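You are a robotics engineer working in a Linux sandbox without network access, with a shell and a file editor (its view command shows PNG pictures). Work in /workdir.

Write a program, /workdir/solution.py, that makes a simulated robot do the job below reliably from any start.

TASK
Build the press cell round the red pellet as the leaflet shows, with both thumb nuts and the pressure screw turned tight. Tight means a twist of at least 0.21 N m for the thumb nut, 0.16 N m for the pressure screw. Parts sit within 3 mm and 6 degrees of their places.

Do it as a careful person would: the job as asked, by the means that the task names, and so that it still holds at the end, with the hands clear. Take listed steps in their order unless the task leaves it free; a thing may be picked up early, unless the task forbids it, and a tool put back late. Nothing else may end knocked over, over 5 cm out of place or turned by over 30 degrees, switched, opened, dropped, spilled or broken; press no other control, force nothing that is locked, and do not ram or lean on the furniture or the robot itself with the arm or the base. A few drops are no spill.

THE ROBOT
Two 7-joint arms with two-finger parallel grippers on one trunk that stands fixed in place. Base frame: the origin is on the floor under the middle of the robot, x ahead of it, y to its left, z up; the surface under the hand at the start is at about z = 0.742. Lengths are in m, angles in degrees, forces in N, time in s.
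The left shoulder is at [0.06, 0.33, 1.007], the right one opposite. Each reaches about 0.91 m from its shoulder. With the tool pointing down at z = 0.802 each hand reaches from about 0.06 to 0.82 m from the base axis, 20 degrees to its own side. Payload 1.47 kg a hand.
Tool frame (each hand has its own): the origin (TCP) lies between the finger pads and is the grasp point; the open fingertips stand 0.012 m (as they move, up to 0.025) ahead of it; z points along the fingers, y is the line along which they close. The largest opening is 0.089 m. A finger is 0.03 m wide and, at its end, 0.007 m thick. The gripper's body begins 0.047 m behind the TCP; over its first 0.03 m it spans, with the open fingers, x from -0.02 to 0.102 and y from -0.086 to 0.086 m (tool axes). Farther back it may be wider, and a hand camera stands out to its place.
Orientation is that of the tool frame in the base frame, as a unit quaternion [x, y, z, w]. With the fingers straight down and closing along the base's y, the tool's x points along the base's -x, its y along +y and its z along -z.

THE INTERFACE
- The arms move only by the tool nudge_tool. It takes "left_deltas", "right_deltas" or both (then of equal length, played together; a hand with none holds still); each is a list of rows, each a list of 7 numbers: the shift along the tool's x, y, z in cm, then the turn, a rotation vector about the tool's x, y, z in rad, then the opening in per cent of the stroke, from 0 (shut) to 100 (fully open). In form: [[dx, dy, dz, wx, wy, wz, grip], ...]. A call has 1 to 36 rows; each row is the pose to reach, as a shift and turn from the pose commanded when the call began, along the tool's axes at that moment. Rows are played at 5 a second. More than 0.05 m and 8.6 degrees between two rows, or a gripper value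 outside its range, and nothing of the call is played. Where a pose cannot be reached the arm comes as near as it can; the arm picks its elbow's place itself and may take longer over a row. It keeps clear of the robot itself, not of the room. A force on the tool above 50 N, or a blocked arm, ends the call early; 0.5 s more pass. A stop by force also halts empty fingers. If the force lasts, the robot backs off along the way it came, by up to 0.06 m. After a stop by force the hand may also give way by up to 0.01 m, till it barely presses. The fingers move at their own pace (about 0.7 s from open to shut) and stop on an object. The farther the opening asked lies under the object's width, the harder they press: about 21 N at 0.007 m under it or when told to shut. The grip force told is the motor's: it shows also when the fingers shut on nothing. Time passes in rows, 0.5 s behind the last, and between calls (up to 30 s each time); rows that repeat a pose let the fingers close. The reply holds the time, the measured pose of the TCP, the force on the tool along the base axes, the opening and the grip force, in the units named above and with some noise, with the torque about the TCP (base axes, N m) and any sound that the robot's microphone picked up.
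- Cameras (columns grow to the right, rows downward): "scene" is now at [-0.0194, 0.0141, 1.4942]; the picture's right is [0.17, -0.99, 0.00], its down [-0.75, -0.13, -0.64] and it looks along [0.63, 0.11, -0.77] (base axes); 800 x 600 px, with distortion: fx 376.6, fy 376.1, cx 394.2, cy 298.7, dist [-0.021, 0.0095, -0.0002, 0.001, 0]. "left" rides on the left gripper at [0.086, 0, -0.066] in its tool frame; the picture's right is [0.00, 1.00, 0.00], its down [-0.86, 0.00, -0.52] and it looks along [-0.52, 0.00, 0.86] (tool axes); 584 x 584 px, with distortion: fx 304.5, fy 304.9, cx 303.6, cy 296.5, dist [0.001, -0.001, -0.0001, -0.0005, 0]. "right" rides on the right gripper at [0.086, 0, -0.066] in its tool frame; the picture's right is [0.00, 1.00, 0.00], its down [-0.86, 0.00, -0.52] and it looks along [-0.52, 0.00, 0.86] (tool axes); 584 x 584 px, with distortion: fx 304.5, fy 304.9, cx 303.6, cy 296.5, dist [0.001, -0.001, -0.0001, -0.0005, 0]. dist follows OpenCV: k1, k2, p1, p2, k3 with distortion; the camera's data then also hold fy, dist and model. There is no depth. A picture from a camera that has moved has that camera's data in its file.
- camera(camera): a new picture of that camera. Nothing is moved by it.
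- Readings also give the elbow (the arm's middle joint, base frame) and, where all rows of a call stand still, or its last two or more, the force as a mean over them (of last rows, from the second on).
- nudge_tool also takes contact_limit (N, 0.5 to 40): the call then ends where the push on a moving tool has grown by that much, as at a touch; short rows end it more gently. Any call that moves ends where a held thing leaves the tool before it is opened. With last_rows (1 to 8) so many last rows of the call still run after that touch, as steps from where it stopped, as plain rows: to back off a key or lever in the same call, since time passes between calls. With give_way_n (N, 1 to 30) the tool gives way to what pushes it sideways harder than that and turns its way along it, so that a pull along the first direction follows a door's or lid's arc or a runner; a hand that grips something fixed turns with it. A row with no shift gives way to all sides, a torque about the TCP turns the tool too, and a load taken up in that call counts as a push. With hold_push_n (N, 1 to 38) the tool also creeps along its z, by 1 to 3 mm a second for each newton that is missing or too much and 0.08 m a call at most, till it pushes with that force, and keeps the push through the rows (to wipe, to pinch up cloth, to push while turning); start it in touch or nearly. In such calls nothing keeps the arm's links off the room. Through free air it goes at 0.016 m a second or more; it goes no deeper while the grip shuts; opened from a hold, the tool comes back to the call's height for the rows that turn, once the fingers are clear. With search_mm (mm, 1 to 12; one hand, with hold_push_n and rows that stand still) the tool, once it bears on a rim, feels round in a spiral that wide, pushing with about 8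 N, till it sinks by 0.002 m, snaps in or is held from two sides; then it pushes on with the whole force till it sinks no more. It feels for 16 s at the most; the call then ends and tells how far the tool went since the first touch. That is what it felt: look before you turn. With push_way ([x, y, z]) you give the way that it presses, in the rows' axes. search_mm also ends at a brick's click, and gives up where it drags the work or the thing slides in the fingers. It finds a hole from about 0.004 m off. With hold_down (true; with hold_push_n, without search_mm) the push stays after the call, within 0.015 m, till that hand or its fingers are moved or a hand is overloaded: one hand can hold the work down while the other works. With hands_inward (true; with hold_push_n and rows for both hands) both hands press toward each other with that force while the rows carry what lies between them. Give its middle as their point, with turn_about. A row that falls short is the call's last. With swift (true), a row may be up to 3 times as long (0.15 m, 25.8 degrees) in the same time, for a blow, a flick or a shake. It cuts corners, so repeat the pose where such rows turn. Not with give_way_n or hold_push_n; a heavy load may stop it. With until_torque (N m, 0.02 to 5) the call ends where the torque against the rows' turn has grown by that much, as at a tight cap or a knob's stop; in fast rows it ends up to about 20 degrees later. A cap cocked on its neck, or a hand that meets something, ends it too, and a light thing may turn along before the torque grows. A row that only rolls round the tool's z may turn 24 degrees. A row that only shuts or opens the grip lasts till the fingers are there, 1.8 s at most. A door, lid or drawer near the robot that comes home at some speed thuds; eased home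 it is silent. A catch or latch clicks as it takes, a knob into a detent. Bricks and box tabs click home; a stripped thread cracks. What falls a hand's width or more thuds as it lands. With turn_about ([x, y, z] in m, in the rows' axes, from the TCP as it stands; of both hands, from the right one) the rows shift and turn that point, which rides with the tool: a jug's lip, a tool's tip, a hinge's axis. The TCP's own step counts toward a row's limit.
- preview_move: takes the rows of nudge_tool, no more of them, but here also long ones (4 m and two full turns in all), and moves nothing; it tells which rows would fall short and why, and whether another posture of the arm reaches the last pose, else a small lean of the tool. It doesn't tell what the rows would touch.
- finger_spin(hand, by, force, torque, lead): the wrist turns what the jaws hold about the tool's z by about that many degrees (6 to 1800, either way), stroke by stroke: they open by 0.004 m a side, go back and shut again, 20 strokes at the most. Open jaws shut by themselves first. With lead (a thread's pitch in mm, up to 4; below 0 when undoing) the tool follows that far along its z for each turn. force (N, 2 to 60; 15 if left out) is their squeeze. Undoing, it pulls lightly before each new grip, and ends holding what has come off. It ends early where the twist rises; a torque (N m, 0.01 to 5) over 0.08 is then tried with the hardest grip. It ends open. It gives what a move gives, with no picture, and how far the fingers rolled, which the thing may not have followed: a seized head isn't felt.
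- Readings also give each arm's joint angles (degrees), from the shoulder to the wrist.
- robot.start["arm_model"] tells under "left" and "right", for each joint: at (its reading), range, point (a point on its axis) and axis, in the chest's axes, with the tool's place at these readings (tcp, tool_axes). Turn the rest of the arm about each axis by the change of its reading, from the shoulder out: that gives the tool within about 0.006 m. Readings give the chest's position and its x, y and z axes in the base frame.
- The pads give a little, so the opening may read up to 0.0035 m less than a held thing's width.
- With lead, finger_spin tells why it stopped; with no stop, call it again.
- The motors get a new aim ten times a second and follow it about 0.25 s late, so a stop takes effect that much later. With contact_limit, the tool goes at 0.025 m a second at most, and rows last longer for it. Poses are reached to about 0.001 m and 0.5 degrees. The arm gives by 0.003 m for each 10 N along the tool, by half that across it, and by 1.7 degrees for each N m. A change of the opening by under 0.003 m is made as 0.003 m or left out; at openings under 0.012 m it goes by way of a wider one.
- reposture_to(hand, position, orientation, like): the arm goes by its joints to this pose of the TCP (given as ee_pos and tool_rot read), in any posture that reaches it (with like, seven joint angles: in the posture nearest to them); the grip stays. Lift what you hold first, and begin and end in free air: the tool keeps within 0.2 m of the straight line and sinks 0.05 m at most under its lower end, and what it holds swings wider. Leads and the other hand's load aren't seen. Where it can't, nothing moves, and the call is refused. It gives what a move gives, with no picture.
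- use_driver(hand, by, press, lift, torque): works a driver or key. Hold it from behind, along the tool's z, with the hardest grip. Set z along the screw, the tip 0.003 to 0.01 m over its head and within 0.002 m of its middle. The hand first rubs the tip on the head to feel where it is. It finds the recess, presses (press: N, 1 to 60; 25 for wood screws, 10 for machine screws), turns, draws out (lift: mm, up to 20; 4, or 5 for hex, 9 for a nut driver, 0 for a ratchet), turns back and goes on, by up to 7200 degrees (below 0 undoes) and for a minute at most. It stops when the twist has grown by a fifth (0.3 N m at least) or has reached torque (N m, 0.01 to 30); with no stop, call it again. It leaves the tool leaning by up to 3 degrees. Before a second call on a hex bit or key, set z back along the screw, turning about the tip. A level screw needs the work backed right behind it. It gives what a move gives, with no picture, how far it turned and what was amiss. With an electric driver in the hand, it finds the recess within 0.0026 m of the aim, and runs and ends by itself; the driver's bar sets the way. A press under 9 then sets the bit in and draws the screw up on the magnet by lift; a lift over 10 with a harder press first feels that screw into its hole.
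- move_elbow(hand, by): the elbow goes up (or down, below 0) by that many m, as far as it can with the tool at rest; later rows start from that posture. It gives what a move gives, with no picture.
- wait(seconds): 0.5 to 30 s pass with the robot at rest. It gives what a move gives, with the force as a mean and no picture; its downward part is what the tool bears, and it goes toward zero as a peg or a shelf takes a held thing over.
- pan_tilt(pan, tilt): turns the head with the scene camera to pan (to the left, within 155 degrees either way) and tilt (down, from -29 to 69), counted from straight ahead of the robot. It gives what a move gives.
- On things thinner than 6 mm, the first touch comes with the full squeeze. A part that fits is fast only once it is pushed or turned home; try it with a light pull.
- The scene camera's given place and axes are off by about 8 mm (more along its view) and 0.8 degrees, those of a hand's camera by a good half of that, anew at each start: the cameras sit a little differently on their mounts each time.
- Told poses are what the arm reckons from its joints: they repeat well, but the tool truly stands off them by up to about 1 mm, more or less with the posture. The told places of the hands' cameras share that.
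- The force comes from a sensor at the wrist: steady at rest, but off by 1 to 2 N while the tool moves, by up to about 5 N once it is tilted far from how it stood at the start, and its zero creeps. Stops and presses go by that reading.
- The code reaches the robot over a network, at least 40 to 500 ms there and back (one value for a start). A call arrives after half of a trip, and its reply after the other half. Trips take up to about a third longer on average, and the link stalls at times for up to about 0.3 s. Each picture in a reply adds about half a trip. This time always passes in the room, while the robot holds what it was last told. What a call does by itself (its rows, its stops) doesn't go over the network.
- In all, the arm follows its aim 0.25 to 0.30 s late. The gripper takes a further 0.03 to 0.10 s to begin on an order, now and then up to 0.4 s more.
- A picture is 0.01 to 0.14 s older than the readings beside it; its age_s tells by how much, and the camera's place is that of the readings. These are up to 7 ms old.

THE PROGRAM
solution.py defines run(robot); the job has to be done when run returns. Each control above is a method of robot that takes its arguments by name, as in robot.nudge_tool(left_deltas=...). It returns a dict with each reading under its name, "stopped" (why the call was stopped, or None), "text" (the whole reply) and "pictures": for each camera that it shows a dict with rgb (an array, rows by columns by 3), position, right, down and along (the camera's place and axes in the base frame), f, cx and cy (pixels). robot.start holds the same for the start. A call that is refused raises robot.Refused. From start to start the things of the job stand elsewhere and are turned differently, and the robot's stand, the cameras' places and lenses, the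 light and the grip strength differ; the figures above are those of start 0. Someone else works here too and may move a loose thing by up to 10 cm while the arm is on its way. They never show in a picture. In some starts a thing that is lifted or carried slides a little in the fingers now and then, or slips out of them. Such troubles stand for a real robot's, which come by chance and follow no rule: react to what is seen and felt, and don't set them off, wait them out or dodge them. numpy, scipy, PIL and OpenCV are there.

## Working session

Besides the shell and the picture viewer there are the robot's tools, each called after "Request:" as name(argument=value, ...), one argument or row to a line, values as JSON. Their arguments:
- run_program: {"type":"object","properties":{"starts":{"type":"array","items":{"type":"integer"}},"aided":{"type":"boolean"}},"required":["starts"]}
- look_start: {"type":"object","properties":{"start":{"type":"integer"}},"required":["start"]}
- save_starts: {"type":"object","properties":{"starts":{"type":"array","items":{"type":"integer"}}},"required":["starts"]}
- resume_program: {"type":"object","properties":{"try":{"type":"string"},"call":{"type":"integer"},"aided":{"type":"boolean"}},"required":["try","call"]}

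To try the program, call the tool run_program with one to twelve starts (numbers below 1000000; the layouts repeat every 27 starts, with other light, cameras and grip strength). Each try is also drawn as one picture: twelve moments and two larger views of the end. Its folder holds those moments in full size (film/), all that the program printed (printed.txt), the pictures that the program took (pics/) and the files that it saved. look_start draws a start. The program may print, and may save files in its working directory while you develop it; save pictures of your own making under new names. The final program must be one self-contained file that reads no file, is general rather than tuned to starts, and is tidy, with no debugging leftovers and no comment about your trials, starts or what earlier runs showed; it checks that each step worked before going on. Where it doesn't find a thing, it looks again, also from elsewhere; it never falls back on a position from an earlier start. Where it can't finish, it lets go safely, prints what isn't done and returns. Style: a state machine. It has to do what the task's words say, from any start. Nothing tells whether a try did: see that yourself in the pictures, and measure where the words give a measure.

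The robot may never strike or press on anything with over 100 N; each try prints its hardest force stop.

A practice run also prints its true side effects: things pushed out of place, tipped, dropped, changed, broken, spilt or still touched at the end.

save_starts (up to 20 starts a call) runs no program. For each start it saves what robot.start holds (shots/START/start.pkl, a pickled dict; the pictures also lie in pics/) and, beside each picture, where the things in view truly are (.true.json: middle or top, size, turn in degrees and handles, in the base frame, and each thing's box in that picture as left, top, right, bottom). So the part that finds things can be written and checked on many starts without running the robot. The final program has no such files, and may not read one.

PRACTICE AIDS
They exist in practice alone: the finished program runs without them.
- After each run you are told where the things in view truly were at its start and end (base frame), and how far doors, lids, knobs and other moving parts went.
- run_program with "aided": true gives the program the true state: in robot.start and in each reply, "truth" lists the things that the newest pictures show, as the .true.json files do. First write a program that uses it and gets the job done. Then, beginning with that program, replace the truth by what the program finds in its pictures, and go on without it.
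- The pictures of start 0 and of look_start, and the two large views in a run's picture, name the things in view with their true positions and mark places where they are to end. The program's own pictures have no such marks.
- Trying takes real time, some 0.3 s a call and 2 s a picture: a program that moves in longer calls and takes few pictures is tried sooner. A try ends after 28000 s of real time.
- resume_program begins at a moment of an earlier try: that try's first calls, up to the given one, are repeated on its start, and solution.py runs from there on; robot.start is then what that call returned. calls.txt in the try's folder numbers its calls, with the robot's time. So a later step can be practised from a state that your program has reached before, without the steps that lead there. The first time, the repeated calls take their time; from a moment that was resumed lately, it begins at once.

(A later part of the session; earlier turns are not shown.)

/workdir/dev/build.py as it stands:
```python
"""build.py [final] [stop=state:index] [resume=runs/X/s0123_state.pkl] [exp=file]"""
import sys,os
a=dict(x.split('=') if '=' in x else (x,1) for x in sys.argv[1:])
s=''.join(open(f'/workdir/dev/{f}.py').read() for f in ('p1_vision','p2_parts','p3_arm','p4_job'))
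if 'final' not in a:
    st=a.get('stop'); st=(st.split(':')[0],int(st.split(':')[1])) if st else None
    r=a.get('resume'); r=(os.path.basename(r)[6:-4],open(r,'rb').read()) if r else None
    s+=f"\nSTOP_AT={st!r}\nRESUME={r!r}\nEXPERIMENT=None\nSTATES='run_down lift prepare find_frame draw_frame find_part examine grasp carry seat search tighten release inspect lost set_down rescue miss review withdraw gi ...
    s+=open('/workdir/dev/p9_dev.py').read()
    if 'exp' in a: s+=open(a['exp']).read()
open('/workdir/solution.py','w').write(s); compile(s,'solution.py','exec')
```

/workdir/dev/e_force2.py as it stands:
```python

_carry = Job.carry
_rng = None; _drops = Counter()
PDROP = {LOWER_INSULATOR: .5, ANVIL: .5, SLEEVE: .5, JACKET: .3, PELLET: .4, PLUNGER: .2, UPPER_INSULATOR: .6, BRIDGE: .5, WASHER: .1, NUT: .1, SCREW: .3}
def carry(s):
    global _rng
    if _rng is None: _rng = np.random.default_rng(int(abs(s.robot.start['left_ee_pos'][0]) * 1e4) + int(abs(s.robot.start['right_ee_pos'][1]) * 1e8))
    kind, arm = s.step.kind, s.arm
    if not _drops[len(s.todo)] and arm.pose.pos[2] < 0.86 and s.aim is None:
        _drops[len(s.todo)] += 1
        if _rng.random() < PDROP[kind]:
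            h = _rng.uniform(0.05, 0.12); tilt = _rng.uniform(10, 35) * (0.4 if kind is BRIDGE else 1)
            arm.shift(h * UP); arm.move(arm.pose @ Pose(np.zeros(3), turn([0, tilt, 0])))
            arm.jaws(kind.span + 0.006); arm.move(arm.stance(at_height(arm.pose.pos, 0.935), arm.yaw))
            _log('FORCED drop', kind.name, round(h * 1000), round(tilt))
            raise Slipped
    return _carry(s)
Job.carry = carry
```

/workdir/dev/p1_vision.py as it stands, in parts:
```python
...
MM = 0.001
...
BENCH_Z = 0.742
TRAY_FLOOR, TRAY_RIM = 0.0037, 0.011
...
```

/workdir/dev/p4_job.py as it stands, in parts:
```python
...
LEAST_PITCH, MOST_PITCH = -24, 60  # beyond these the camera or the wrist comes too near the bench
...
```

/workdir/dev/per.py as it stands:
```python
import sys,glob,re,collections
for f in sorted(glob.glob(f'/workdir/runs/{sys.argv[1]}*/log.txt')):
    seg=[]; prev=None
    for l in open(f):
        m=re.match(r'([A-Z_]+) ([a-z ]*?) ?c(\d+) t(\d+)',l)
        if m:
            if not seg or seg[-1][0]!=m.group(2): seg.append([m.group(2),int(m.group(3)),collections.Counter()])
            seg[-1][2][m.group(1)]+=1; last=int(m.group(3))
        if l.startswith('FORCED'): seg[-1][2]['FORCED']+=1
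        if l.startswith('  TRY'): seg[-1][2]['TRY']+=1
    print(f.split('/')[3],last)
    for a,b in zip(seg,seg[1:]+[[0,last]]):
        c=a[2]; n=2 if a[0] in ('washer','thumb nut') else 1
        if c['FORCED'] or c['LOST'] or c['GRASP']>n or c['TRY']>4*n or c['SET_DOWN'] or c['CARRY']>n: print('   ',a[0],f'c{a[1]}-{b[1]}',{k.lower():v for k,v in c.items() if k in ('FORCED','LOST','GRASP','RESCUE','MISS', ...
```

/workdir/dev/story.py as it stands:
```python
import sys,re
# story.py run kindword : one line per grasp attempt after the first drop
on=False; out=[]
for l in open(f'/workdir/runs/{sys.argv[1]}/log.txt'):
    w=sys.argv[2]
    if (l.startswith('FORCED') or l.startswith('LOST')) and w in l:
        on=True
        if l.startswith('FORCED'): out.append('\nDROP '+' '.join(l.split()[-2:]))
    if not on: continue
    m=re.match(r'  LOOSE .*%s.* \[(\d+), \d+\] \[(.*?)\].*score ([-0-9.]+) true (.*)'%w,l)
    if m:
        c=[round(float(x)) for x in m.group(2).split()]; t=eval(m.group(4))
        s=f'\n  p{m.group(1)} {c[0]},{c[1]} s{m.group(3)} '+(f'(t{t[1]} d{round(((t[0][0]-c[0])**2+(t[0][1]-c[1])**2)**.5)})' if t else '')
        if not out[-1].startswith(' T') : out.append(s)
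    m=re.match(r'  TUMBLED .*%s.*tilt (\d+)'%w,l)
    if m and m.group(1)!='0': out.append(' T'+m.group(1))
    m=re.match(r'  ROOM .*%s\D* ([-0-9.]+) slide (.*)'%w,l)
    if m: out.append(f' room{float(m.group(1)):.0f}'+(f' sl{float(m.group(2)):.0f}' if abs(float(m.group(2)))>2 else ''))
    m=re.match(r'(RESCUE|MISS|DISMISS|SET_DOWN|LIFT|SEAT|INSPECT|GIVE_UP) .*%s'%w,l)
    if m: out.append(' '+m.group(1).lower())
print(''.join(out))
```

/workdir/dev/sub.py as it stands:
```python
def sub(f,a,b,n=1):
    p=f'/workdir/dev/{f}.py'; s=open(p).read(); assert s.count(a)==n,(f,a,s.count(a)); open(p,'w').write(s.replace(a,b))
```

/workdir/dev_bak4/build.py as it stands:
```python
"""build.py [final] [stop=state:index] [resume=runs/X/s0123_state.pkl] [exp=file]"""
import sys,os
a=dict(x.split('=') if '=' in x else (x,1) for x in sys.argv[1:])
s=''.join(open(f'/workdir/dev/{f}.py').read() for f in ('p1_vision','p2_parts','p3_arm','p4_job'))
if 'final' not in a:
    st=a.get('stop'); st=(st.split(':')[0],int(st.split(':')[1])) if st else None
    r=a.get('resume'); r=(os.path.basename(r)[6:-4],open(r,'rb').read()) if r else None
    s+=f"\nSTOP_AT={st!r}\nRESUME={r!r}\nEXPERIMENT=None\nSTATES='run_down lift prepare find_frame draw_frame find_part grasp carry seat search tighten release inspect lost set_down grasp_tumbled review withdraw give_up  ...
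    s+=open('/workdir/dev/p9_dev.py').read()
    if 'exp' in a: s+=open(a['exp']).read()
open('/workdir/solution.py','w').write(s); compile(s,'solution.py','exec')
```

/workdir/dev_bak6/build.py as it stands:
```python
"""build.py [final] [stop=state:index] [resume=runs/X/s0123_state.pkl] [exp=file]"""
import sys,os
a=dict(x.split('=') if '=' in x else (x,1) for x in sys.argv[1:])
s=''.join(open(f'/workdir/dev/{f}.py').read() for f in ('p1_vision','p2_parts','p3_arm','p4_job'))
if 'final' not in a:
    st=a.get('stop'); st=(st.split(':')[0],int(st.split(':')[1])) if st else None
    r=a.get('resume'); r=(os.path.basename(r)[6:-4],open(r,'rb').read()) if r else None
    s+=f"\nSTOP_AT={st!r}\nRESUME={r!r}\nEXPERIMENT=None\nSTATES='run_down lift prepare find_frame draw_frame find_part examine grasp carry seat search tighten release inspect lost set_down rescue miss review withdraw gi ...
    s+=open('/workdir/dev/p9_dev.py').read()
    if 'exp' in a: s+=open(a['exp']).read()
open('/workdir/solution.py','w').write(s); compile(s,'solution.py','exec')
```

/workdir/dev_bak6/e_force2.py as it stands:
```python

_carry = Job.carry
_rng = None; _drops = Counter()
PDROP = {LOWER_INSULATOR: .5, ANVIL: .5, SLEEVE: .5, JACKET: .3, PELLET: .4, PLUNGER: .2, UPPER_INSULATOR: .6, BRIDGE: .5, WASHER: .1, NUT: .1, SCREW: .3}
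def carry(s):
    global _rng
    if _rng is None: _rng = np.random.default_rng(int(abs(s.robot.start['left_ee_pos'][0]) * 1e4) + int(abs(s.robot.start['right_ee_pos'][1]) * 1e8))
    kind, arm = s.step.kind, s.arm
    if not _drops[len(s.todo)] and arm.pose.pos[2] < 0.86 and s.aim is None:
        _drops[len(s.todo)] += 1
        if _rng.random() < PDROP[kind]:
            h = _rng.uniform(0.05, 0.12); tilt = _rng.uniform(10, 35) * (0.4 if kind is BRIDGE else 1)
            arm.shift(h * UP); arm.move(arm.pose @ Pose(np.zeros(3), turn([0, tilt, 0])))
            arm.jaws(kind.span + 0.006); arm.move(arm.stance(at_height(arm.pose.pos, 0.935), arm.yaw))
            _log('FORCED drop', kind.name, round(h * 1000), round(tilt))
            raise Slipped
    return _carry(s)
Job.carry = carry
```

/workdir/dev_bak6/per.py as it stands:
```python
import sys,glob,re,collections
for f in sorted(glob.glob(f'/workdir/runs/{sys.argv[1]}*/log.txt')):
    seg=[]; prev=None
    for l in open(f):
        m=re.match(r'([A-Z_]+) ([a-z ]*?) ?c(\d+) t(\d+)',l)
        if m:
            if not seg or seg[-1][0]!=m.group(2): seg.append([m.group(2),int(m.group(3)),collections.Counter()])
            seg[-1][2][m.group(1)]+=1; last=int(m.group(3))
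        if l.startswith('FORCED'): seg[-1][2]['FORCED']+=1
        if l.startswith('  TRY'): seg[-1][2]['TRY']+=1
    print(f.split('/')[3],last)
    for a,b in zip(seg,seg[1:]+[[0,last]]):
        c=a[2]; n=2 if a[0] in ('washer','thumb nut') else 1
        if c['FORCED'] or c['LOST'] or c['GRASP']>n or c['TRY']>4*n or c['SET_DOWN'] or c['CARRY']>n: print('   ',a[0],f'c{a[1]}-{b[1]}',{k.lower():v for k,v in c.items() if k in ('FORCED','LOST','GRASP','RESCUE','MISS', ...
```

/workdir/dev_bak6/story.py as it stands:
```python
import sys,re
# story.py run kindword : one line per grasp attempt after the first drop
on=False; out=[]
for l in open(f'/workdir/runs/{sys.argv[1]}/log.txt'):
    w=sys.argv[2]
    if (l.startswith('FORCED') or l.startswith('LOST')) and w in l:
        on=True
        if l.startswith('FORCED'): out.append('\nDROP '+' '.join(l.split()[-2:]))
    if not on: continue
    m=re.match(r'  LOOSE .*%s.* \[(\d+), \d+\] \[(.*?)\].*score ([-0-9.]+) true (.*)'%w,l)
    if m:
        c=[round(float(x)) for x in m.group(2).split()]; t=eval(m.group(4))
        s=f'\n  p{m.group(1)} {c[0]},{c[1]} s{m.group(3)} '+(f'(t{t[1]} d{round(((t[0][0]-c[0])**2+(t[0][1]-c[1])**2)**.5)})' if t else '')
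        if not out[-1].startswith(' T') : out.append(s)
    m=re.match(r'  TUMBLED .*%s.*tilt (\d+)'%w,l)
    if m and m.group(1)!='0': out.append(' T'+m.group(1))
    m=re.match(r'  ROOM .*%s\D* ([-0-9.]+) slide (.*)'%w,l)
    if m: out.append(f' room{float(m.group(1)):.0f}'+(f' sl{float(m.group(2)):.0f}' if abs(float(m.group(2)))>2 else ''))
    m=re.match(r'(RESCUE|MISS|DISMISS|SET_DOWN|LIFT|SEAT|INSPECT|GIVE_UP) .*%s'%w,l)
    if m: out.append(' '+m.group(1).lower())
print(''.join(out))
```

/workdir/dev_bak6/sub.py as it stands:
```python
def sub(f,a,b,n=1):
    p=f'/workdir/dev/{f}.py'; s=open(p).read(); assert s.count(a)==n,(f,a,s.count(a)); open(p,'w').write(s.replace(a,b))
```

```bash
cd /workdir; python3 - <<'E'
import sys; sys.path.insert(0,'dev')
from sub import sub
sub('p4_job','''            stays_leaning = tilt + pitch > MOST_PITCH + 6.5
            cost = (0.06 * aside ** 2 - 0.01 * back + 1e-4 * pitch + 0.009 * stays_leaning
''','''            cost = (0.06 * aside ** 2 - 0.01 * back + 1e-4 * pitch + 0.009 * (pitch > forward)
''')
sub('p4_job','''(x, y, 4 * MM, BENCH_Z + TRAY_RIM) for x, y, _ in self.rims]''','''(x, y, 4 * MM, BENCH_Z + TRAY_RIM - 3 * MM) for x, y, _ in self.rims]''')
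E
python3 dev/build.py exp=dev/e_force2.py; grep -v "FIT other" runs/038_start69/log.txt | awk 'index($0,"pic 160 "){f=1} f&&n++<18' | cut -c1-170 | tail -n +3;  grep -n "left the tool" runs/038_start69/log.txt | cut -c1-200
```

```text
  TUMBLED pressure screw [159, 160] [591.1 -58.8 755.9] tilt 69 toward 28 score 225 true ([590.0, -58.0, 758.0], 70)
RESCUE pressure screw c694 t1440
    c695 t1451 r 18  [606.8 -50.3 859.8] yaw-161.9 [-0.1  0.1] F [0.0, 0.4, 1.0] Mz 0.03 w 88.7 0.0 j [35, 34, -10, 88, 6, 59, 5] 
  ROOM pressure screw 7.0 slide 8.0
    c696 t1453 r 2 {'contact_limit': 10} [602.5 -52.4 813.6] yaw-161.8 [-2.6  8. ] F [0.0, 0.3, 1.3] Mz 0.04 w 44.7 0.0 j  
    c697 t1454 r 1  [602.1 -52.  813.3] yaw-162.3 [-2.5  8.4] F [-0.4, 0.7, 1.2] Mz 0.04 w 44.7 0.3 j  
    c698 t1459 r 21 {'contact_limit': 3.0} [601.9 -52.1 781.5] yaw-162.3 [-2.5  8.4] F [-0.3, -0.3, 1.3] Mz 0.02 w 44.7 0.0 j [32, 46, -8, 79, 8, 64, 5] 
    c699 t1460 r 1  [601.8 -52.1 781.7] yaw-161.9 [-3.   7.9] F [-0.1, 0.4, 1.6] Mz 0.04 w 44.7 0.0 j  
    c700 t1461 r 3  [601.8 -52.2 781.5] yaw-161.9 [-3.   7.9] F [0.0, 0.1, 1.4] Mz 0.03 w 34.8 28.1 j  
    c701 t1462 r 4  [602.5 -52.5 811.5] yaw-161.9 [-2.9  8.1] F [-0.4, 0.2, 1.0] Mz 0.03 w 7.5 3.3 j  stopped in row 4 (right hand): the held thing left the tool
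      | stopped in row 4 (right hand): the held thing left the tool; the commanded pose is now the measured one
LOST pressure screw c701 t1462
    c702 t1464 r 5  [602.5 -52.2 935.5] yaw-162.1 [ 0.  -0.1] F [0.5, 0.7, 1.8] Mz 0.03 w 0.0 22.7 j  
    c703 t1466 r 3  [602.4 -52.  935.4] yaw-162.1 [ 0.  -0.1] F [0.3, 0.7, 1.1] Mz 0.03 w 88.7 0.1 j  
    c704 t1470 r wait {'seconds': 3} [602.4 -52.  935.4] yaw-162.1 [ 0.  -0.1] F [0.0, 0.6, 1.1] Mz 0.03 w 88.7 0.0 j [34, 29, -9, 83, 5, 68, 6] 
FIND_PART pressure screw c704 t1470
1169:    c701 t1462 r 4  [602.5 -52.5 811.5] yaw-161.9 [-2.9  8.1] F [-0.4, 0.2, 1.0] Mz 0.03 w 7.5 3.3 j  stopped in row 4 (right hand): the held thing left the tool
1170:      | stopped in row 4 (right hand): the held thing left the tool; the commanded pose is now the measured one
1197:    c718 t1505 r 5  [602.  -52.7 920.1] yaw-164.8 [-0.3  1.2] F [-0.3, 0.3, 1.2] Mz 0.05 w 0.0 23.0 j  stopped in row 5 (right hand): the held thing left the tool
1198:      | stopped in row 5 (right hand): the held thing left the tool; the commanded pose is now the measured one
```

Request:
run_program(
  starts=[72,73,74,75,76,77],
  aided=true,
)

```text
start 72: the program ran to its end; ended at 1806 s after 782 calls; force stops 0; side effects: none; picture: runs/040_start72/film.png
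truly, at the start (base frame, m): press cell frame middle [0.614, 0.156, 0.809], turned 33.0 degrees; white insulator middle [0.57, 0.369, 0.753], turned -88.0 degrees; steel anvil middle [0.63, 0.433, 0.759], turned -88.0 degrees; beige sleeve middle [0.572, 0.307, 0.763], turned -88.0 degrees; blue jacket middle [0.692, 0.435, 0.758], turned -88.0 degrees; red pellet middle [0.632, 0.371, 0.751], turned -88.0 degrees; brass plunger middle [0.695, 0.311, 0.761], turned -88.0 degrees; black insulator middle [0.568, 0.431, 0.753], turned -88.0 degrees; blue bridge middle [0.705, -0.12, 0.755], turned -90.0 degrees; thick washer middle [0.643, -0.058, 0.755], turned -90.0 degrees; thick washer middle [0.643, -0.12, 0.755], turned -90.0 degrees; thumb nut middle [0.585, -0.058, 0.753], turned 90.0 degrees; thumb nut middle [0.585, -0.12, 0.753], turned 90.0 degrees; pressure screw middle [0.643, -0.182, 0.771], turned 90.0 degrees; white clamp tray middle [0.645, -0.12, 0.753], turned -90.0 degrees; grey piston tray middle [0.632, 0.371, 0.75], turned -88.0 degrees
truly, at the end (base frame, m): press cell frame middle [0.476, 0.066, 0.809], turned 50.0 degrees; white insulator middle [0.476, 0.065, 0.761], turned -88.0 degrees; beige sleeve middle [0.476, 0.066, 0.792], turned -123.0 degrees; blue jacket middle [0.476, 0.067, 0.791], turned -94.0 degrees; black insulator middle [0.476, 0.067, 0.832], turned -125.0 degrees; blue bridge middle [0.476, 0.066, 0.857], turned -130.0 degrees; thick washer middle [0.431, 0.012, 0.862], turned -113.0 degrees; thumb nut middle [0.431, 0.012, 0.871], turned 111.0 degrees; thumb nut middle [0.52, 0.12, 0.871], turned 48.0 degrees; pressure screw middle [0.476, 0.066, 0.865], turned 122.0 degrees; grey piston tray middle [0.635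, 0.369, 0.75], turned -90.0 degrees; blue lab t-shirt middle [0.486, -0.671, 0.781], its own corners (two of the hem, then the upper outer ends) [[0.622, -0.715, 0.742], [0.485, -0.689, 0.741], [0.572, -0.594, 0.743], [0.555, -0.75, 0.741]], the middle of its top edge [0.346, -0.662, 0.749], 13% lying open; towel middle [0.575, 0.682, 0.759], its own corners [[0.536, 0.61, 0.743], [0.499, 0.705, 0.743], [0.546, 0.828, 0.743], [0.709, 0.651, 0.743]], 34% lying open; white clamp tray middle [0.645, -0.12, 0.753], turned -90.0 degrees

start 73: the program ran to its end; ended at 1436 s after 619 calls; force stops 0; side effects: none; picture: runs/040_start73/film.png
truly, at the start (base frame, m): press cell frame middle [0.618, 0.108, 0.809], turned -16.0 degrees; white insulator middle [0.578, 0.296, 0.753], turned -86.0 degrees; steel anvil middle [0.636, 0.362, 0.759], turned -86.0 degrees; beige sleeve middle [0.582, 0.235, 0.763], turned -86.0 degrees; blue jacket middle [0.698, 0.366, 0.758], turned -86.0 degrees; red pellet middle [0.64, 0.3, 0.751], turned -86.0 degrees; brass plunger middle [0.706, 0.243, 0.761], turned -86.0 degrees; black insulator middle [0.574, 0.358, 0.753], turned -86.0 degrees; blue bridge middle [0.696, -0.18, 0.755], turned -95.0 degrees; thick washer middle [0.64, -0.112, 0.755], turned -95.0 degrees; thick washer middle [0.634, -0.174, 0.755], turned -95.0 degrees; thumb nut middle [0.582, -0.107, 0.753], turned 85.0 degrees; thumb nut middle [0.577, -0.169, 0.753], turned 85.0 degrees; pressure screw middle [0.629, -0.236, 0.771], turned 85.0 degrees; grey piston tray middle [0.64, 0.3, 0.75], turned -86.0 degrees; white clamp tray middle [0.636, -0.174, 0.753], turned -95.0 degrees
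truly, at the end (base frame, m): press cell frame middle [0.488, 0.052, 0.809], turned 35.0 degrees; white insulator middle [0.488, 0.052, 0.761], turned -102.0 degrees; beige sleeve middle [0.488, 0.052, 0.792], turned -88.0 degrees; blue jacket middle [0.488, 0.052, 0.791], turned -97.0 degrees; black insulator middle [0.488, 0.052, 0.832], turned 148.0 degrees; blue bridge middle [0.488, 0.053, 0.857], turned -145.0 degrees; thumb nut middle [0.431, 0.012, 0.871], turned 23.0 degrees; thumb nut middle [0.545, 0.093, 0.871], turned 110.0 degrees; pressure screw middle [0.488, 0.053, 0.865], turned 119.0 degrees; grey piston tray middle [0.64, 0.3, 0.75], turned -86.0 degrees; towel middle [0.575, 0.632, 0.759], its own corners [[0.536, 0.559, 0.743], [0.499, 0.655, 0.743], [0.546, 0.778, 0.743], [0.709, 0.601, 0.743]], 34% lying open; blue lab t-shirt middle [0.485, -0.721, 0.781], its own corners (two of the hem, then the upper outer ends) [[0.621, -0.765, 0.742], [0.485, -0.739, 0.741], [0.571, -0.644, 0.743], [0.555, -0.8, 0.741]], the middle of its top edge [0.345, -0.712, 0.749], 13% lying open; white clamp tray middle [0.64, -0.178, 0.753], turned -97.0 degrees

start 74: the program ran to its end; ended at 2203 s after 890 calls; force stops 0; side effects: none; picture: runs/040_start74/film.png
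truly, at the start (base frame, m): press cell frame middle [0.637, 0.076, 0.809], turned 142.0 degrees; white insulator middle [0.623, 0.313, 0.753], turned -95.0 degrees; steel anvil middle [0.69, 0.369, 0.759], turned -95.0 degrees; beige sleeve middle [0.617, 0.251, 0.763], turned -95.0 degrees; blue jacket middle [0.752, 0.363, 0.758], turned -95.0 degrees; red pellet middle [0.685, 0.307, 0.751], turned -95.0 degrees; brass plunger middle [0.741, 0.24, 0.761], turned -95.0 degrees; black insulator middle [0.629, 0.375, 0.753], turned -95.0 degrees; blue bridge middle [0.752, -0.154, 0.755], turned -85.0 degrees; thick washer middle [0.684, -0.098, 0.755], turned -85.0 degrees; thick washer middle [0.69, -0.16, 0.755], turned -85.0 degrees; thumb nut middle [0.627, -0.103, 0.753], turned 95.0 degrees; thumb nut middle [0.632, -0.165, 0.753], turned 95.0 degrees; pressure screw middle [0.696, -0.222, 0.771], turned 95.0 degrees; white clamp tray middle [0.692, -0.16, 0.753], turned -85.0 degrees; towel middle [0.625, 0.632, 0.759], its own corners [[0.586, 0.56, 0.743], [0.549, 0.655, 0.743], [0.596, 0.778, 0.743], [0.759, 0.601, 0.743]], 34% lying open
truly, at the end (base frame, m): press cell frame middle [0.492, 0.046, 0.809], turned -151.0 degrees; white insulator middle [0.492, 0.046, 0.761], turned -119.0 degrees; beige sleeve middle [0.492, 0.046, 0.792], turned -108.0 degrees; blue jacket middle [0.493, 0.046, 0.791], turned -112.0 degrees; brass plunger middle [0.825, -0.036, 0.755], turned 2.0 degrees; black insulator middle [0.629, 0.375, 0.753], turned -95.0 degrees; blue bridge middle [0.765, -0.151, 0.755], turned -86.0 degrees; thick washer middle [0.697, -0.094, 0.755], turned -86.0 degrees; thick washer middle [0.702, -0.156, 0.755], turned -86.0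 degrees; thumb nut middle [0.639, -0.099, 0.753], turned 94.0 degrees; thumb nut middle [0.644, -0.161, 0.753], turned 94.0 degrees; pressure screw middle [0.706, -0.218, 0.771], turned 94.0 degrees; towel middle [0.625, 0.632, 0.759], its own corners [[0.586, 0.56, 0.743], [0.549, 0.655, 0.743], [0.596, 0.778, 0.743], [0.759, 0.601, 0.743]], 34% lying open; grey piston tray middle [0.685, 0.308, 0.75], turned -95.0 degrees; blue lab t-shirt middle [0.536, -0.721, 0.781], its own corners (two of the hem, then the upper outer ends) [[0.672, -0.765, 0.742], [0.535, -0.739, 0.741], [0.622, -0.644, 0.743], [0.605, -0.8, 0.741]], the middle of its top edge [0.396, -0.712, 0.749], 13% lying open; white clamp tray middle [0.704, -0.156, 0.753], turned -86.0 degrees
Stopped: no progress in 'find_part'
Not done: brass plunger, black insulator, blue bridge, washer, washer, thumb nut, thumb nut, pressure screw

start 75: the program ran to its end; ended at 1457 s after 642 calls; force stops 0; side effects: none; picture: runs/040_start75/film.png
truly, at the start (base frame, m): press cell frame middle [0.602, 0.103, 0.809], turned 34.0 degrees; white insulator middle [0.569, 0.305, 0.753], turned -88.0 degrees; steel anvil middle [0.628, 0.37, 0.759], turned -88.0 degrees; beige sleeve middle [0.571, 0.243, 0.763], turned -88.0 degrees; blue jacket middle [0.69, 0.372, 0.758], turned -88.0 degrees; red pellet middle [0.631, 0.308, 0.751], turned -88.0 degrees; brass plunger middle [0.695, 0.248, 0.761], turned -88.0 degrees; black insulator middle [0.566, 0.367, 0.753], turned -88.0 degrees; blue bridge middle [0.699, -0.176, 0.755], turned -85.0 degrees; thick washer middle [0.631, -0.12, 0.755], turned -85.0 degrees; thick washer middle [0.637, -0.181, 0.755], turned -85.0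 degrees; thumb nut middle [0.574, -0.125, 0.753], turned 95.0 degrees; thumb nut middle [0.579, -0.186, 0.753], turned 95.0 degrees; pressure screw middle [0.642, -0.243, 0.771], turned 95.0 degrees; white clamp tray middle [0.639, -0.181, 0.753], turned -85.0 degrees; grey piston tray middle [0.631, 0.308, 0.75], turned -88.0 degrees
truly, at the end (base frame, m): press cell frame middle [0.487, 0.047, 0.809], turned 36.0 degrees; white insulator middle [0.487, 0.047, 0.761], turned -101.0 degrees; beige sleeve middle [0.487, 0.047, 0.792], turned -92.0 degrees; blue jacket middle [0.487, 0.047, 0.791], turned -59.0 degrees; black insulator middle [0.487, 0.048, 0.832], turned 149.0 degrees; blue bridge middle [0.488, 0.047, 0.857], turned -144.0 degrees; thumb nut middle [0.543, 0.088, 0.871], turned 53.0 degrees; thumb nut middle [0.43, 0.006, 0.871], turned -172.0 degrees; pressure screw middle [0.488, 0.047, 0.865], turned 130.0 degrees; grey piston tray middle [0.631, 0.308, 0.75], turned -88.0 degrees; towel middle [0.575, 0.632, 0.759], its own corners [[0.536, 0.56, 0.743], [0.499, 0.655, 0.743], [0.546, 0.778, 0.743], [0.709, 0.601, 0.743]], 34% lying open; blue lab t-shirt middle [0.486, -0.721, 0.781], its own corners (two of the hem, then the upper outer ends) [[0.622, -0.765, 0.742], [0.485, -0.739, 0.741], [0.572, -0.644, 0.743], [0.555, -0.8, 0.741]], the middle of its top edge [0.346, -0.712, 0.749], 13% lying open; white clamp tray middle [0.638, -0.181, 0.753], turned -85.0 degrees

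start 76: the program ran to its end; ended at 1477 s after 657 calls; force stops 0; side effects: none; picture: runs/040_start76/film.png
truly, at the start (base frame, m): press cell frame middle [0.589, -0.055, 0.809], turned 163.0 degrees; white insulator middle [0.584, 0.199, 0.753], turned -91.0 degrees; steel anvil middle [0.647, 0.26, 0.759], turned -91.0 degrees; beige sleeve middle [0.583, 0.137, 0.763], turned -91.0 degrees; blue jacket middle [0.709, 0.259, 0.758], turned -91.0 degrees; red pellet middle [0.646, 0.198, 0.751], turned -91.0 degrees; brass plunger middle [0.707, 0.135, 0.761], turned -91.0 degrees; black insulator middle [0.585, 0.261, 0.753], turned -91.0 degrees; blue bridge middle [0.716, -0.26, 0.755], turned -89.0 degrees; thick washer middle [0.653, -0.199, 0.755], turned -89.0 degrees; thick washer middle [0.654, -0.261, 0.755], turned -89.0 degrees; thumb nut middle [0.595, -0.2, 0.753], turned 91.0 degrees; thumb nut middle [0.596, -0.262, 0.753], turned 91.0 degrees; pressure screw middle [0.655, -0.323, 0.771], turned 91.0 degrees; white clamp tray middle [0.656, -0.261, 0.753], turned -89.0 degrees; grey piston tray middle [0.646, 0.198, 0.75], turned -91.0 degrees
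truly, at the end (base frame, m): press cell frame middle [0.589, -0.055, 0.809], turned 163.0 degrees; white insulator middle [0.59, -0.055, 0.761], turned -153.0 degrees; beige sleeve middle [0.589, -0.055, 0.792], turned -134.0 degrees; blue jacket middle [0.589, -0.055, 0.791], turned -166.0 degrees; black insulator middle [0.589, -0.055, 0.832], turned -147.0 degrees; blue bridge middle [0.589, -0.055, 0.857], turned -17.0 degrees; thick washer middle [0.656, -0.075, 0.862], turned 12.0 degrees; thick washer middle [0.522, -0.035, 0.862], turned -21.0 degrees; thumb nut middle [0.522, -0.035, 0.871], turned 61.0 degrees; thumb nut middle [0.656, -0.075, 0.871], turned 33.0 degrees; pressure screw middle [0.589, -0.055, 0.865], turned 130.0 degrees; towel middle [0.575, 0.532, 0.759], its own corners [[0.536, 0.46, 0.743], [0.499, 0.555, 0.743], [0.546, 0.678, 0.743], [0.709, 0.501, 0.743]], 34% lying open; white clamp tray middle [0.656, -0.261, 0.753], turned -89.0 degrees; grey piston tray middle [0.646, 0.198, 0.75], turned -91.0 degrees; blue lab t-shirt middle [0.486, -0.821, 0.781], its own corners (two of the hem, then the upper outer ends) [[0.622, -0.865, 0.742], [0.485, -0.839, 0.741], [0.572, -0.744, 0.743], [0.555, -0.9, 0.741]], the middle of its top edge [0.346, -0.812, 0.749], 13% lying open

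start 77: the program ran to its end; ended at 1761 s after 761 calls; force stops 0; side effects: none; picture: runs/040_start77/film.png
truly, at the start (base frame, m): press cell frame middle [0.629, -0.011, 0.809], turned -9.0 degrees; white insulator middle [0.619, 0.245, 0.753], turned -89.0 degrees; steel anvil middle [0.68, 0.308, 0.759], turned -89.0 degrees; beige sleeve middle [0.619, 0.183, 0.763], turned -89.0 degrees; blue jacket middle [0.742, 0.309, 0.758], turned -89.0 degrees; red pellet middle [0.681, 0.246, 0.751], turned -89.0 degrees; brass plunger middle [0.743, 0.185, 0.761], turned -89.0 degrees; black insulator middle [0.618, 0.307, 0.753], turned -89.0 degrees; blue bridge middle [0.755, -0.22, 0.755], turned -90.0 degrees; thick washer middle [0.693, -0.158, 0.755], turned -90.0 degrees; thick washer middle [0.693, -0.22, 0.755], turned -90.0 degrees; thumb nut middle [0.635, -0.158, 0.753], turned 90.0 degrees; thumb nut middle [0.635, -0.22, 0.753], turned 90.0 degrees; pressure screw middle [0.693, -0.282, 0.771], turned 90.0 degrees; white clamp tray middle [0.695, -0.22, 0.753], turned -90.0 degrees; towel middle [0.625, 0.582, 0.759], its own corners [[0.586, 0.51, 0.743], [0.549, 0.605, 0.743], [0.596, 0.728, 0.743], [0.759, 0.551, 0.743]], 34% lying open
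truly, at the end (base frame, m): press cell frame middle [0.501, -0.006, 0.809], turned -7.0 degrees; white insulator middle [0.501, -0.006, 0.761], turned -144.0 degrees; beige sleeve middle [0.5, -0.006, 0.792], turned -33.0 degrees; blue jacket middle [0.501, -0.006, 0.791], turned -141.0 degrees; black insulator middle [0.501, -0.007, 0.832], turned 132.0 degrees; blue bridge middle [0.501, -0.006, 0.857], turned -6.0 degrees; thick washer middle [0.571, -0.015, 0.862], turned -114.0 degrees; thumb nut middle [0.57, -0.014, 0.871], turned 103.0 degrees; thumb nut middle [0.431, 0.002, 0.871], turned 42.0 degrees; pressure screw middle [0.501, -0.006, 0.865], turned 149.0 degrees; towel middle [0.625, 0.582, 0.759], its own corners [[0.586, 0.51, 0.743], [0.549, 0.605, 0.743], [0.596, 0.728, 0.743], [0.759, 0.551, 0.743]], 34% lying open; grey piston tray middle [0.681, 0.247, 0.75], turned -89.0 degrees; white clamp tray middle [0.695, -0.22, 0.753], turned -90.0 degrees; blue lab t-shirt middle [0.536, -0.771, 0.781], its own corners (two of the hem, then the upper outer ends) [[0.672, -0.815, 0.742], [0.535, -0.789, 0.741], [0.622, -0.694, 0.743], [0.605, -0.85, 0.741]], the middle of its top edge [0.396, -0.762, 0.749], 13% lying open
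```

```bash
cd /workdir; python3 dev/per.py 040
```

```text
040_start72 781
    white insulator c0-96 {'find_frame': 2, 'grasp': 2, 'forced': 1, 'lost': 1, 'seat': 1, 'try': 1}
    steel anvil c96-164 {'grasp': 3, 'lost': 1, 'miss': 1, 'seat': 1, 'try': 1}
    beige sleeve c164-234 {'grasp': 2, 'forced': 1, 'lost': 1, 'seat': 1, 'try': 3}
    red pellet c271-326 {'grasp': 2, 'forced': 1, 'lost': 1, 'seat': 1, 'try': 1}
    black insulator c360-511 {'rescue': 4, 'set_down': 4, 'grasp': 2, 'forced': 1, 'lost': 1, 'seat': 1, 'try': 1}
    blue bridge c511-562 {'grasp': 2, 'forced': 1, 'lost': 1, 'seat': 1, 'try': 1}
040_start73 618
    white insulator c0-99 {'find_frame': 2, 'grasp': 2, 'forced': 1, 'lost': 1, 'seat': 1, 'try': 1}
    steel anvil c99-151 {'grasp': 2, 'forced': 1, 'lost': 1, 'seat': 1, 'try': 1}
    blue jacket c185-237 {'grasp': 2, 'forced': 1, 'lost': 1, 'seat': 1, 'try': 1}
    blue bridge c338-391 {'grasp': 2, 'forced': 1, 'lost': 1, 'seat': 1, 'try': 1}
    washer c391-473 {'grasp': 3, 'seat': 2, 'try': 2, 'forced': 1, 'lost': 1}
040_start74 887
    white insulator c0-94 {'find_frame': 2, 'grasp': 2, 'forced': 1, 'lost': 1, 'seat': 1, 'try': 1}
    brass plunger c228-887 {'grasp': 1, 'forced': 1, 'lost': 1, 'dismiss': 11, 'rescue': 26, 'miss': 24, 'set_down': 2, 'give_up': 1}
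040_start75 641
    blue jacket c137-195 {'grasp': 2, 'forced': 1, 'lost': 1, 'seat': 1, 'try': 1}
    black insulator c260-316 {'grasp': 2, 'forced': 1, 'lost': 1, 'seat': 1, 'try': 1}
    thumb nut c424-554 {'grasp': 3, 'miss': 1, 'seat': 2, 'try': 6}
    pressure screw c554-641 {'grasp': 2, 'forced': 1, 'lost': 1, 'rescue': 1, 'set_down': 1, 'seat': 1, 'try': 1}
040_start76 656
    white insulator c0-81 {'find_frame': 1, 'grasp': 2, 'forced': 1, 'lost': 1, 'seat': 1, 'try': 1}
    blue jacket c144-198 {'grasp': 2, 'forced': 1, 'lost': 1, 'seat': 1, 'try': 1}
    red pellet c198-287 {'grasp': 2, 'forced': 1, 'lost': 1, 'rescue': 2, 'miss': 1, 'set_down': 1, 'seat': 1, 'try': 1}
    washer c388-492 {'grasp': 3, 'forced': 1, 'lost': 1, 'seat': 3, 'try': 4, 'dismiss': 1}
    thumb nut c492-615 {'grasp': 3, 'forced': 1, 'lost': 1, 'seat': 2, 'try': 2}
040_start77 760
    white insulator c0-98 {'find_frame': 2, 'grasp': 2, 'forced': 1, 'lost': 1, 'seat': 1, 'try': 1}
    steel anvil c98-152 {'grasp': 2, 'forced': 1, 'lost': 1, 'seat': 1, 'try': 1}
    brass plunger c256-454 {'grasp': 2, 'forced': 1, 'lost': 1, 'dismiss': 4, 'rescue': 1, 'set_down': 1, 'seat': 1, 'try': 1}
    black insulator c454-507 {'grasp': 2, 'forced': 1, 'lost': 1, 'seat': 1, 'try': 1}
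```

```bash
cd /workdir; python3 dev/story.py 040_start74 plunger | head -40; python3 dev/story.py 040_start77 plunger; python3 dev/story.py 040_start72 black
```

```text
DROP 116 31
  p73 322,334 s-0.17 (t90 d615) dismiss
  p83 620,-102 s-0.07 (t90 d200) dismiss
  p93 628,-157 s0.21 (t90 d216) dismiss
  p103 755,-160 s0.17 (t90 d132) T153 rescue room11 sl-8 miss
  p106 812,-45 s-0.15 (t90 d5) T91 rescue room-4 set_down
  p109 815,-114 s-0.07 (t90 d3) T90 rescue room-4 miss
  p112 815,-112 s-0.07 (t90 d4) T91 rescue room-6 miss dismiss
  p115 816,-112 s-0.17 (t90 d4) T96 rescue room-11 miss
  p118 820,-112 s-0.19 (t90 d5) T91 rescue room-8 miss
  p121 820,-113 s-0.19 (t90 d4) T91 rescue room-15 miss dismiss
  p124 817,-111 s-0.20 (t70 d6) T73 rescue room-70 miss
  p127 816,-113 s-0.16 (t70 d4) T71 rescue room-24 miss
  p130 818,-110 s-0.18 (t70 d7) T72 rescue room-25 miss dismiss
  p133 818,-113 s-0.12 (t70 d4) T72 rescue room-61 miss
  p136 819,-116 s-0.11 (t70 d2) T72 rescue room-69 miss
  p139 758,-150 s0.09 (t70 d68) T150 rescue room8 sl8 miss dismiss
  p142 819,-116 s-0.11 (t70 d2) T73 rescue room-117 miss
  p145 825,-112 s-0.05 (t70 d5) T72 rescue room-49 miss
  p148 825,-113 s-0.09 (t70 d3) T73 rescue room-58 set_down
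  p151 809,-49 s-0.23 (t90 d7) T90 rescue room-4 miss dismiss
  p154 807,-52 s-0.25 (t90 d10) T88 rescue room-12 miss
  p157 818,-44 s-0.22 (t90 d7) T90 rescue room-8 miss
  p160 821,-46 s-0.16 (t90 d9) T89 rescue room-4 miss dismiss
  p163 826,-46 s-0.15 (t90 d11) T90 rescue room-7 miss
  p166 824,-45 s-0.16 (t90 d9) T91 rescue room-5 miss
  p169 826,-43 s-0.14 (t90 d8) T89 rescue room-4 miss dismiss
  p172 827,-44 s-0.16 (t90 d9) T89 rescue room-6 miss
  p175 827,-45 s-0.18 (t90 d9) T89 rescue room-4 miss
  p178 828,-44 s-0.16 (t90 d9) T89 rescue room-4 miss dismiss give_up

DROP 119 26
  p78 361,288 s-0.14 (t70 d503) dismiss
  p88 626,-153 s-0.21 (t70 d128) dismiss
  p98 627,-210 s-0.21 (t70 d172) dismiss
  p108 636,-158 s0.33 (t70 d125) dismiss
  p118 722,-71 s-0.16 (t70 d7) T71 rescue room12 set_down
  p121 716,-53 s0.76 (t0 d1) room30 lift seat inspect

DROP 104 32
  p106 633,394 s0.87 (t0 d1) room30 lift seat inspect
```

```bash
cd /workdir; rm -rf dev_bak6; cp -r dev dev_bak6; python3 dev/build.py; cat dev/summ.py
```

```text
"""summ.py RUNPREFIX : short digest of each try"""
import sys,glob,re,os
for d in sorted(sum((glob.glob(f'/workdir/runs/{a}*') for a in sys.argv[1:]),[])):
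    if not os.path.exists(d+'/log.txt'): continue
    L=open(d+'/log.txt').read().split('\n'); out=[]; tries={}; states={}; cur=None; tw=[]; grip=[]
    for l in L:
        m=re.match(r'([A-Z_]+) (.*) c(\d+) t',l)
        if m:
            cur=m.group(1); states.setdefault(m.group(2),[]).append(cur)
            if cur in('LOST','GIVE_UP','SET_DOWN','GRASP_TUMBLED'): out.append(l)
            if cur=='TIGHTEN': tw.append([])
        if l.startswith('  TRY'):
            m=re.match(r'  TRY (.*) off.* h ([-\d.]+)',l); tries.setdefault(m.group(1),[]).append(m.group(2))
        if l.startswith('  HOLD'):
            m=re.search(r'moved \[(.*?)\]',l); v=[float(x) for x in m.group(1).split()]
            if max(map(abs,v))>1.2: out.append(l.replace('array','')[:170])
        if '|' in l and not re.search('fingers rolled|strokes|torque asked',l): out.append(l.strip()[:200])
        if cur=='TIGHTEN' and ' Mz ' in l: tw[-1].append(float(re.search(r'Mz ([-\d.]+)',l).group(1)))
        m=re.search(r' w 3[56]\.\d ([12]\d\.\d)',l)
        if m: grip.append(float(m.group(1)))
        if l.startswith(('END','Traceback')): out.append(l)
    print('==',os.path.basename(d),'grip',round(sum(grip)/max(1,len(grip)),1),'twist',[(len(t),max(t)) for t in tw if t])
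    print('  h:',' | '.join(k.split()[-1][:5]+' '+(','.join(v) if len(v)<4 else f'{len(v)}x {v[0]}..{v[-1]}') for k,v in tries.items()))
    from collections import Counter
    for k,v in states.items():
        n=2 if k in('washer','thumb nut') else 1
        c={a:b for a,b in Counter(v).items() if b>n+(a=='FIND_FRAME' and k.startswith('white')) or (a in('FIND_FRAME','DRAW_FRAME') and not k.startswith('white'))}
        if c: print('  rep',k,c)
    for o in out: print('  ',o)
```

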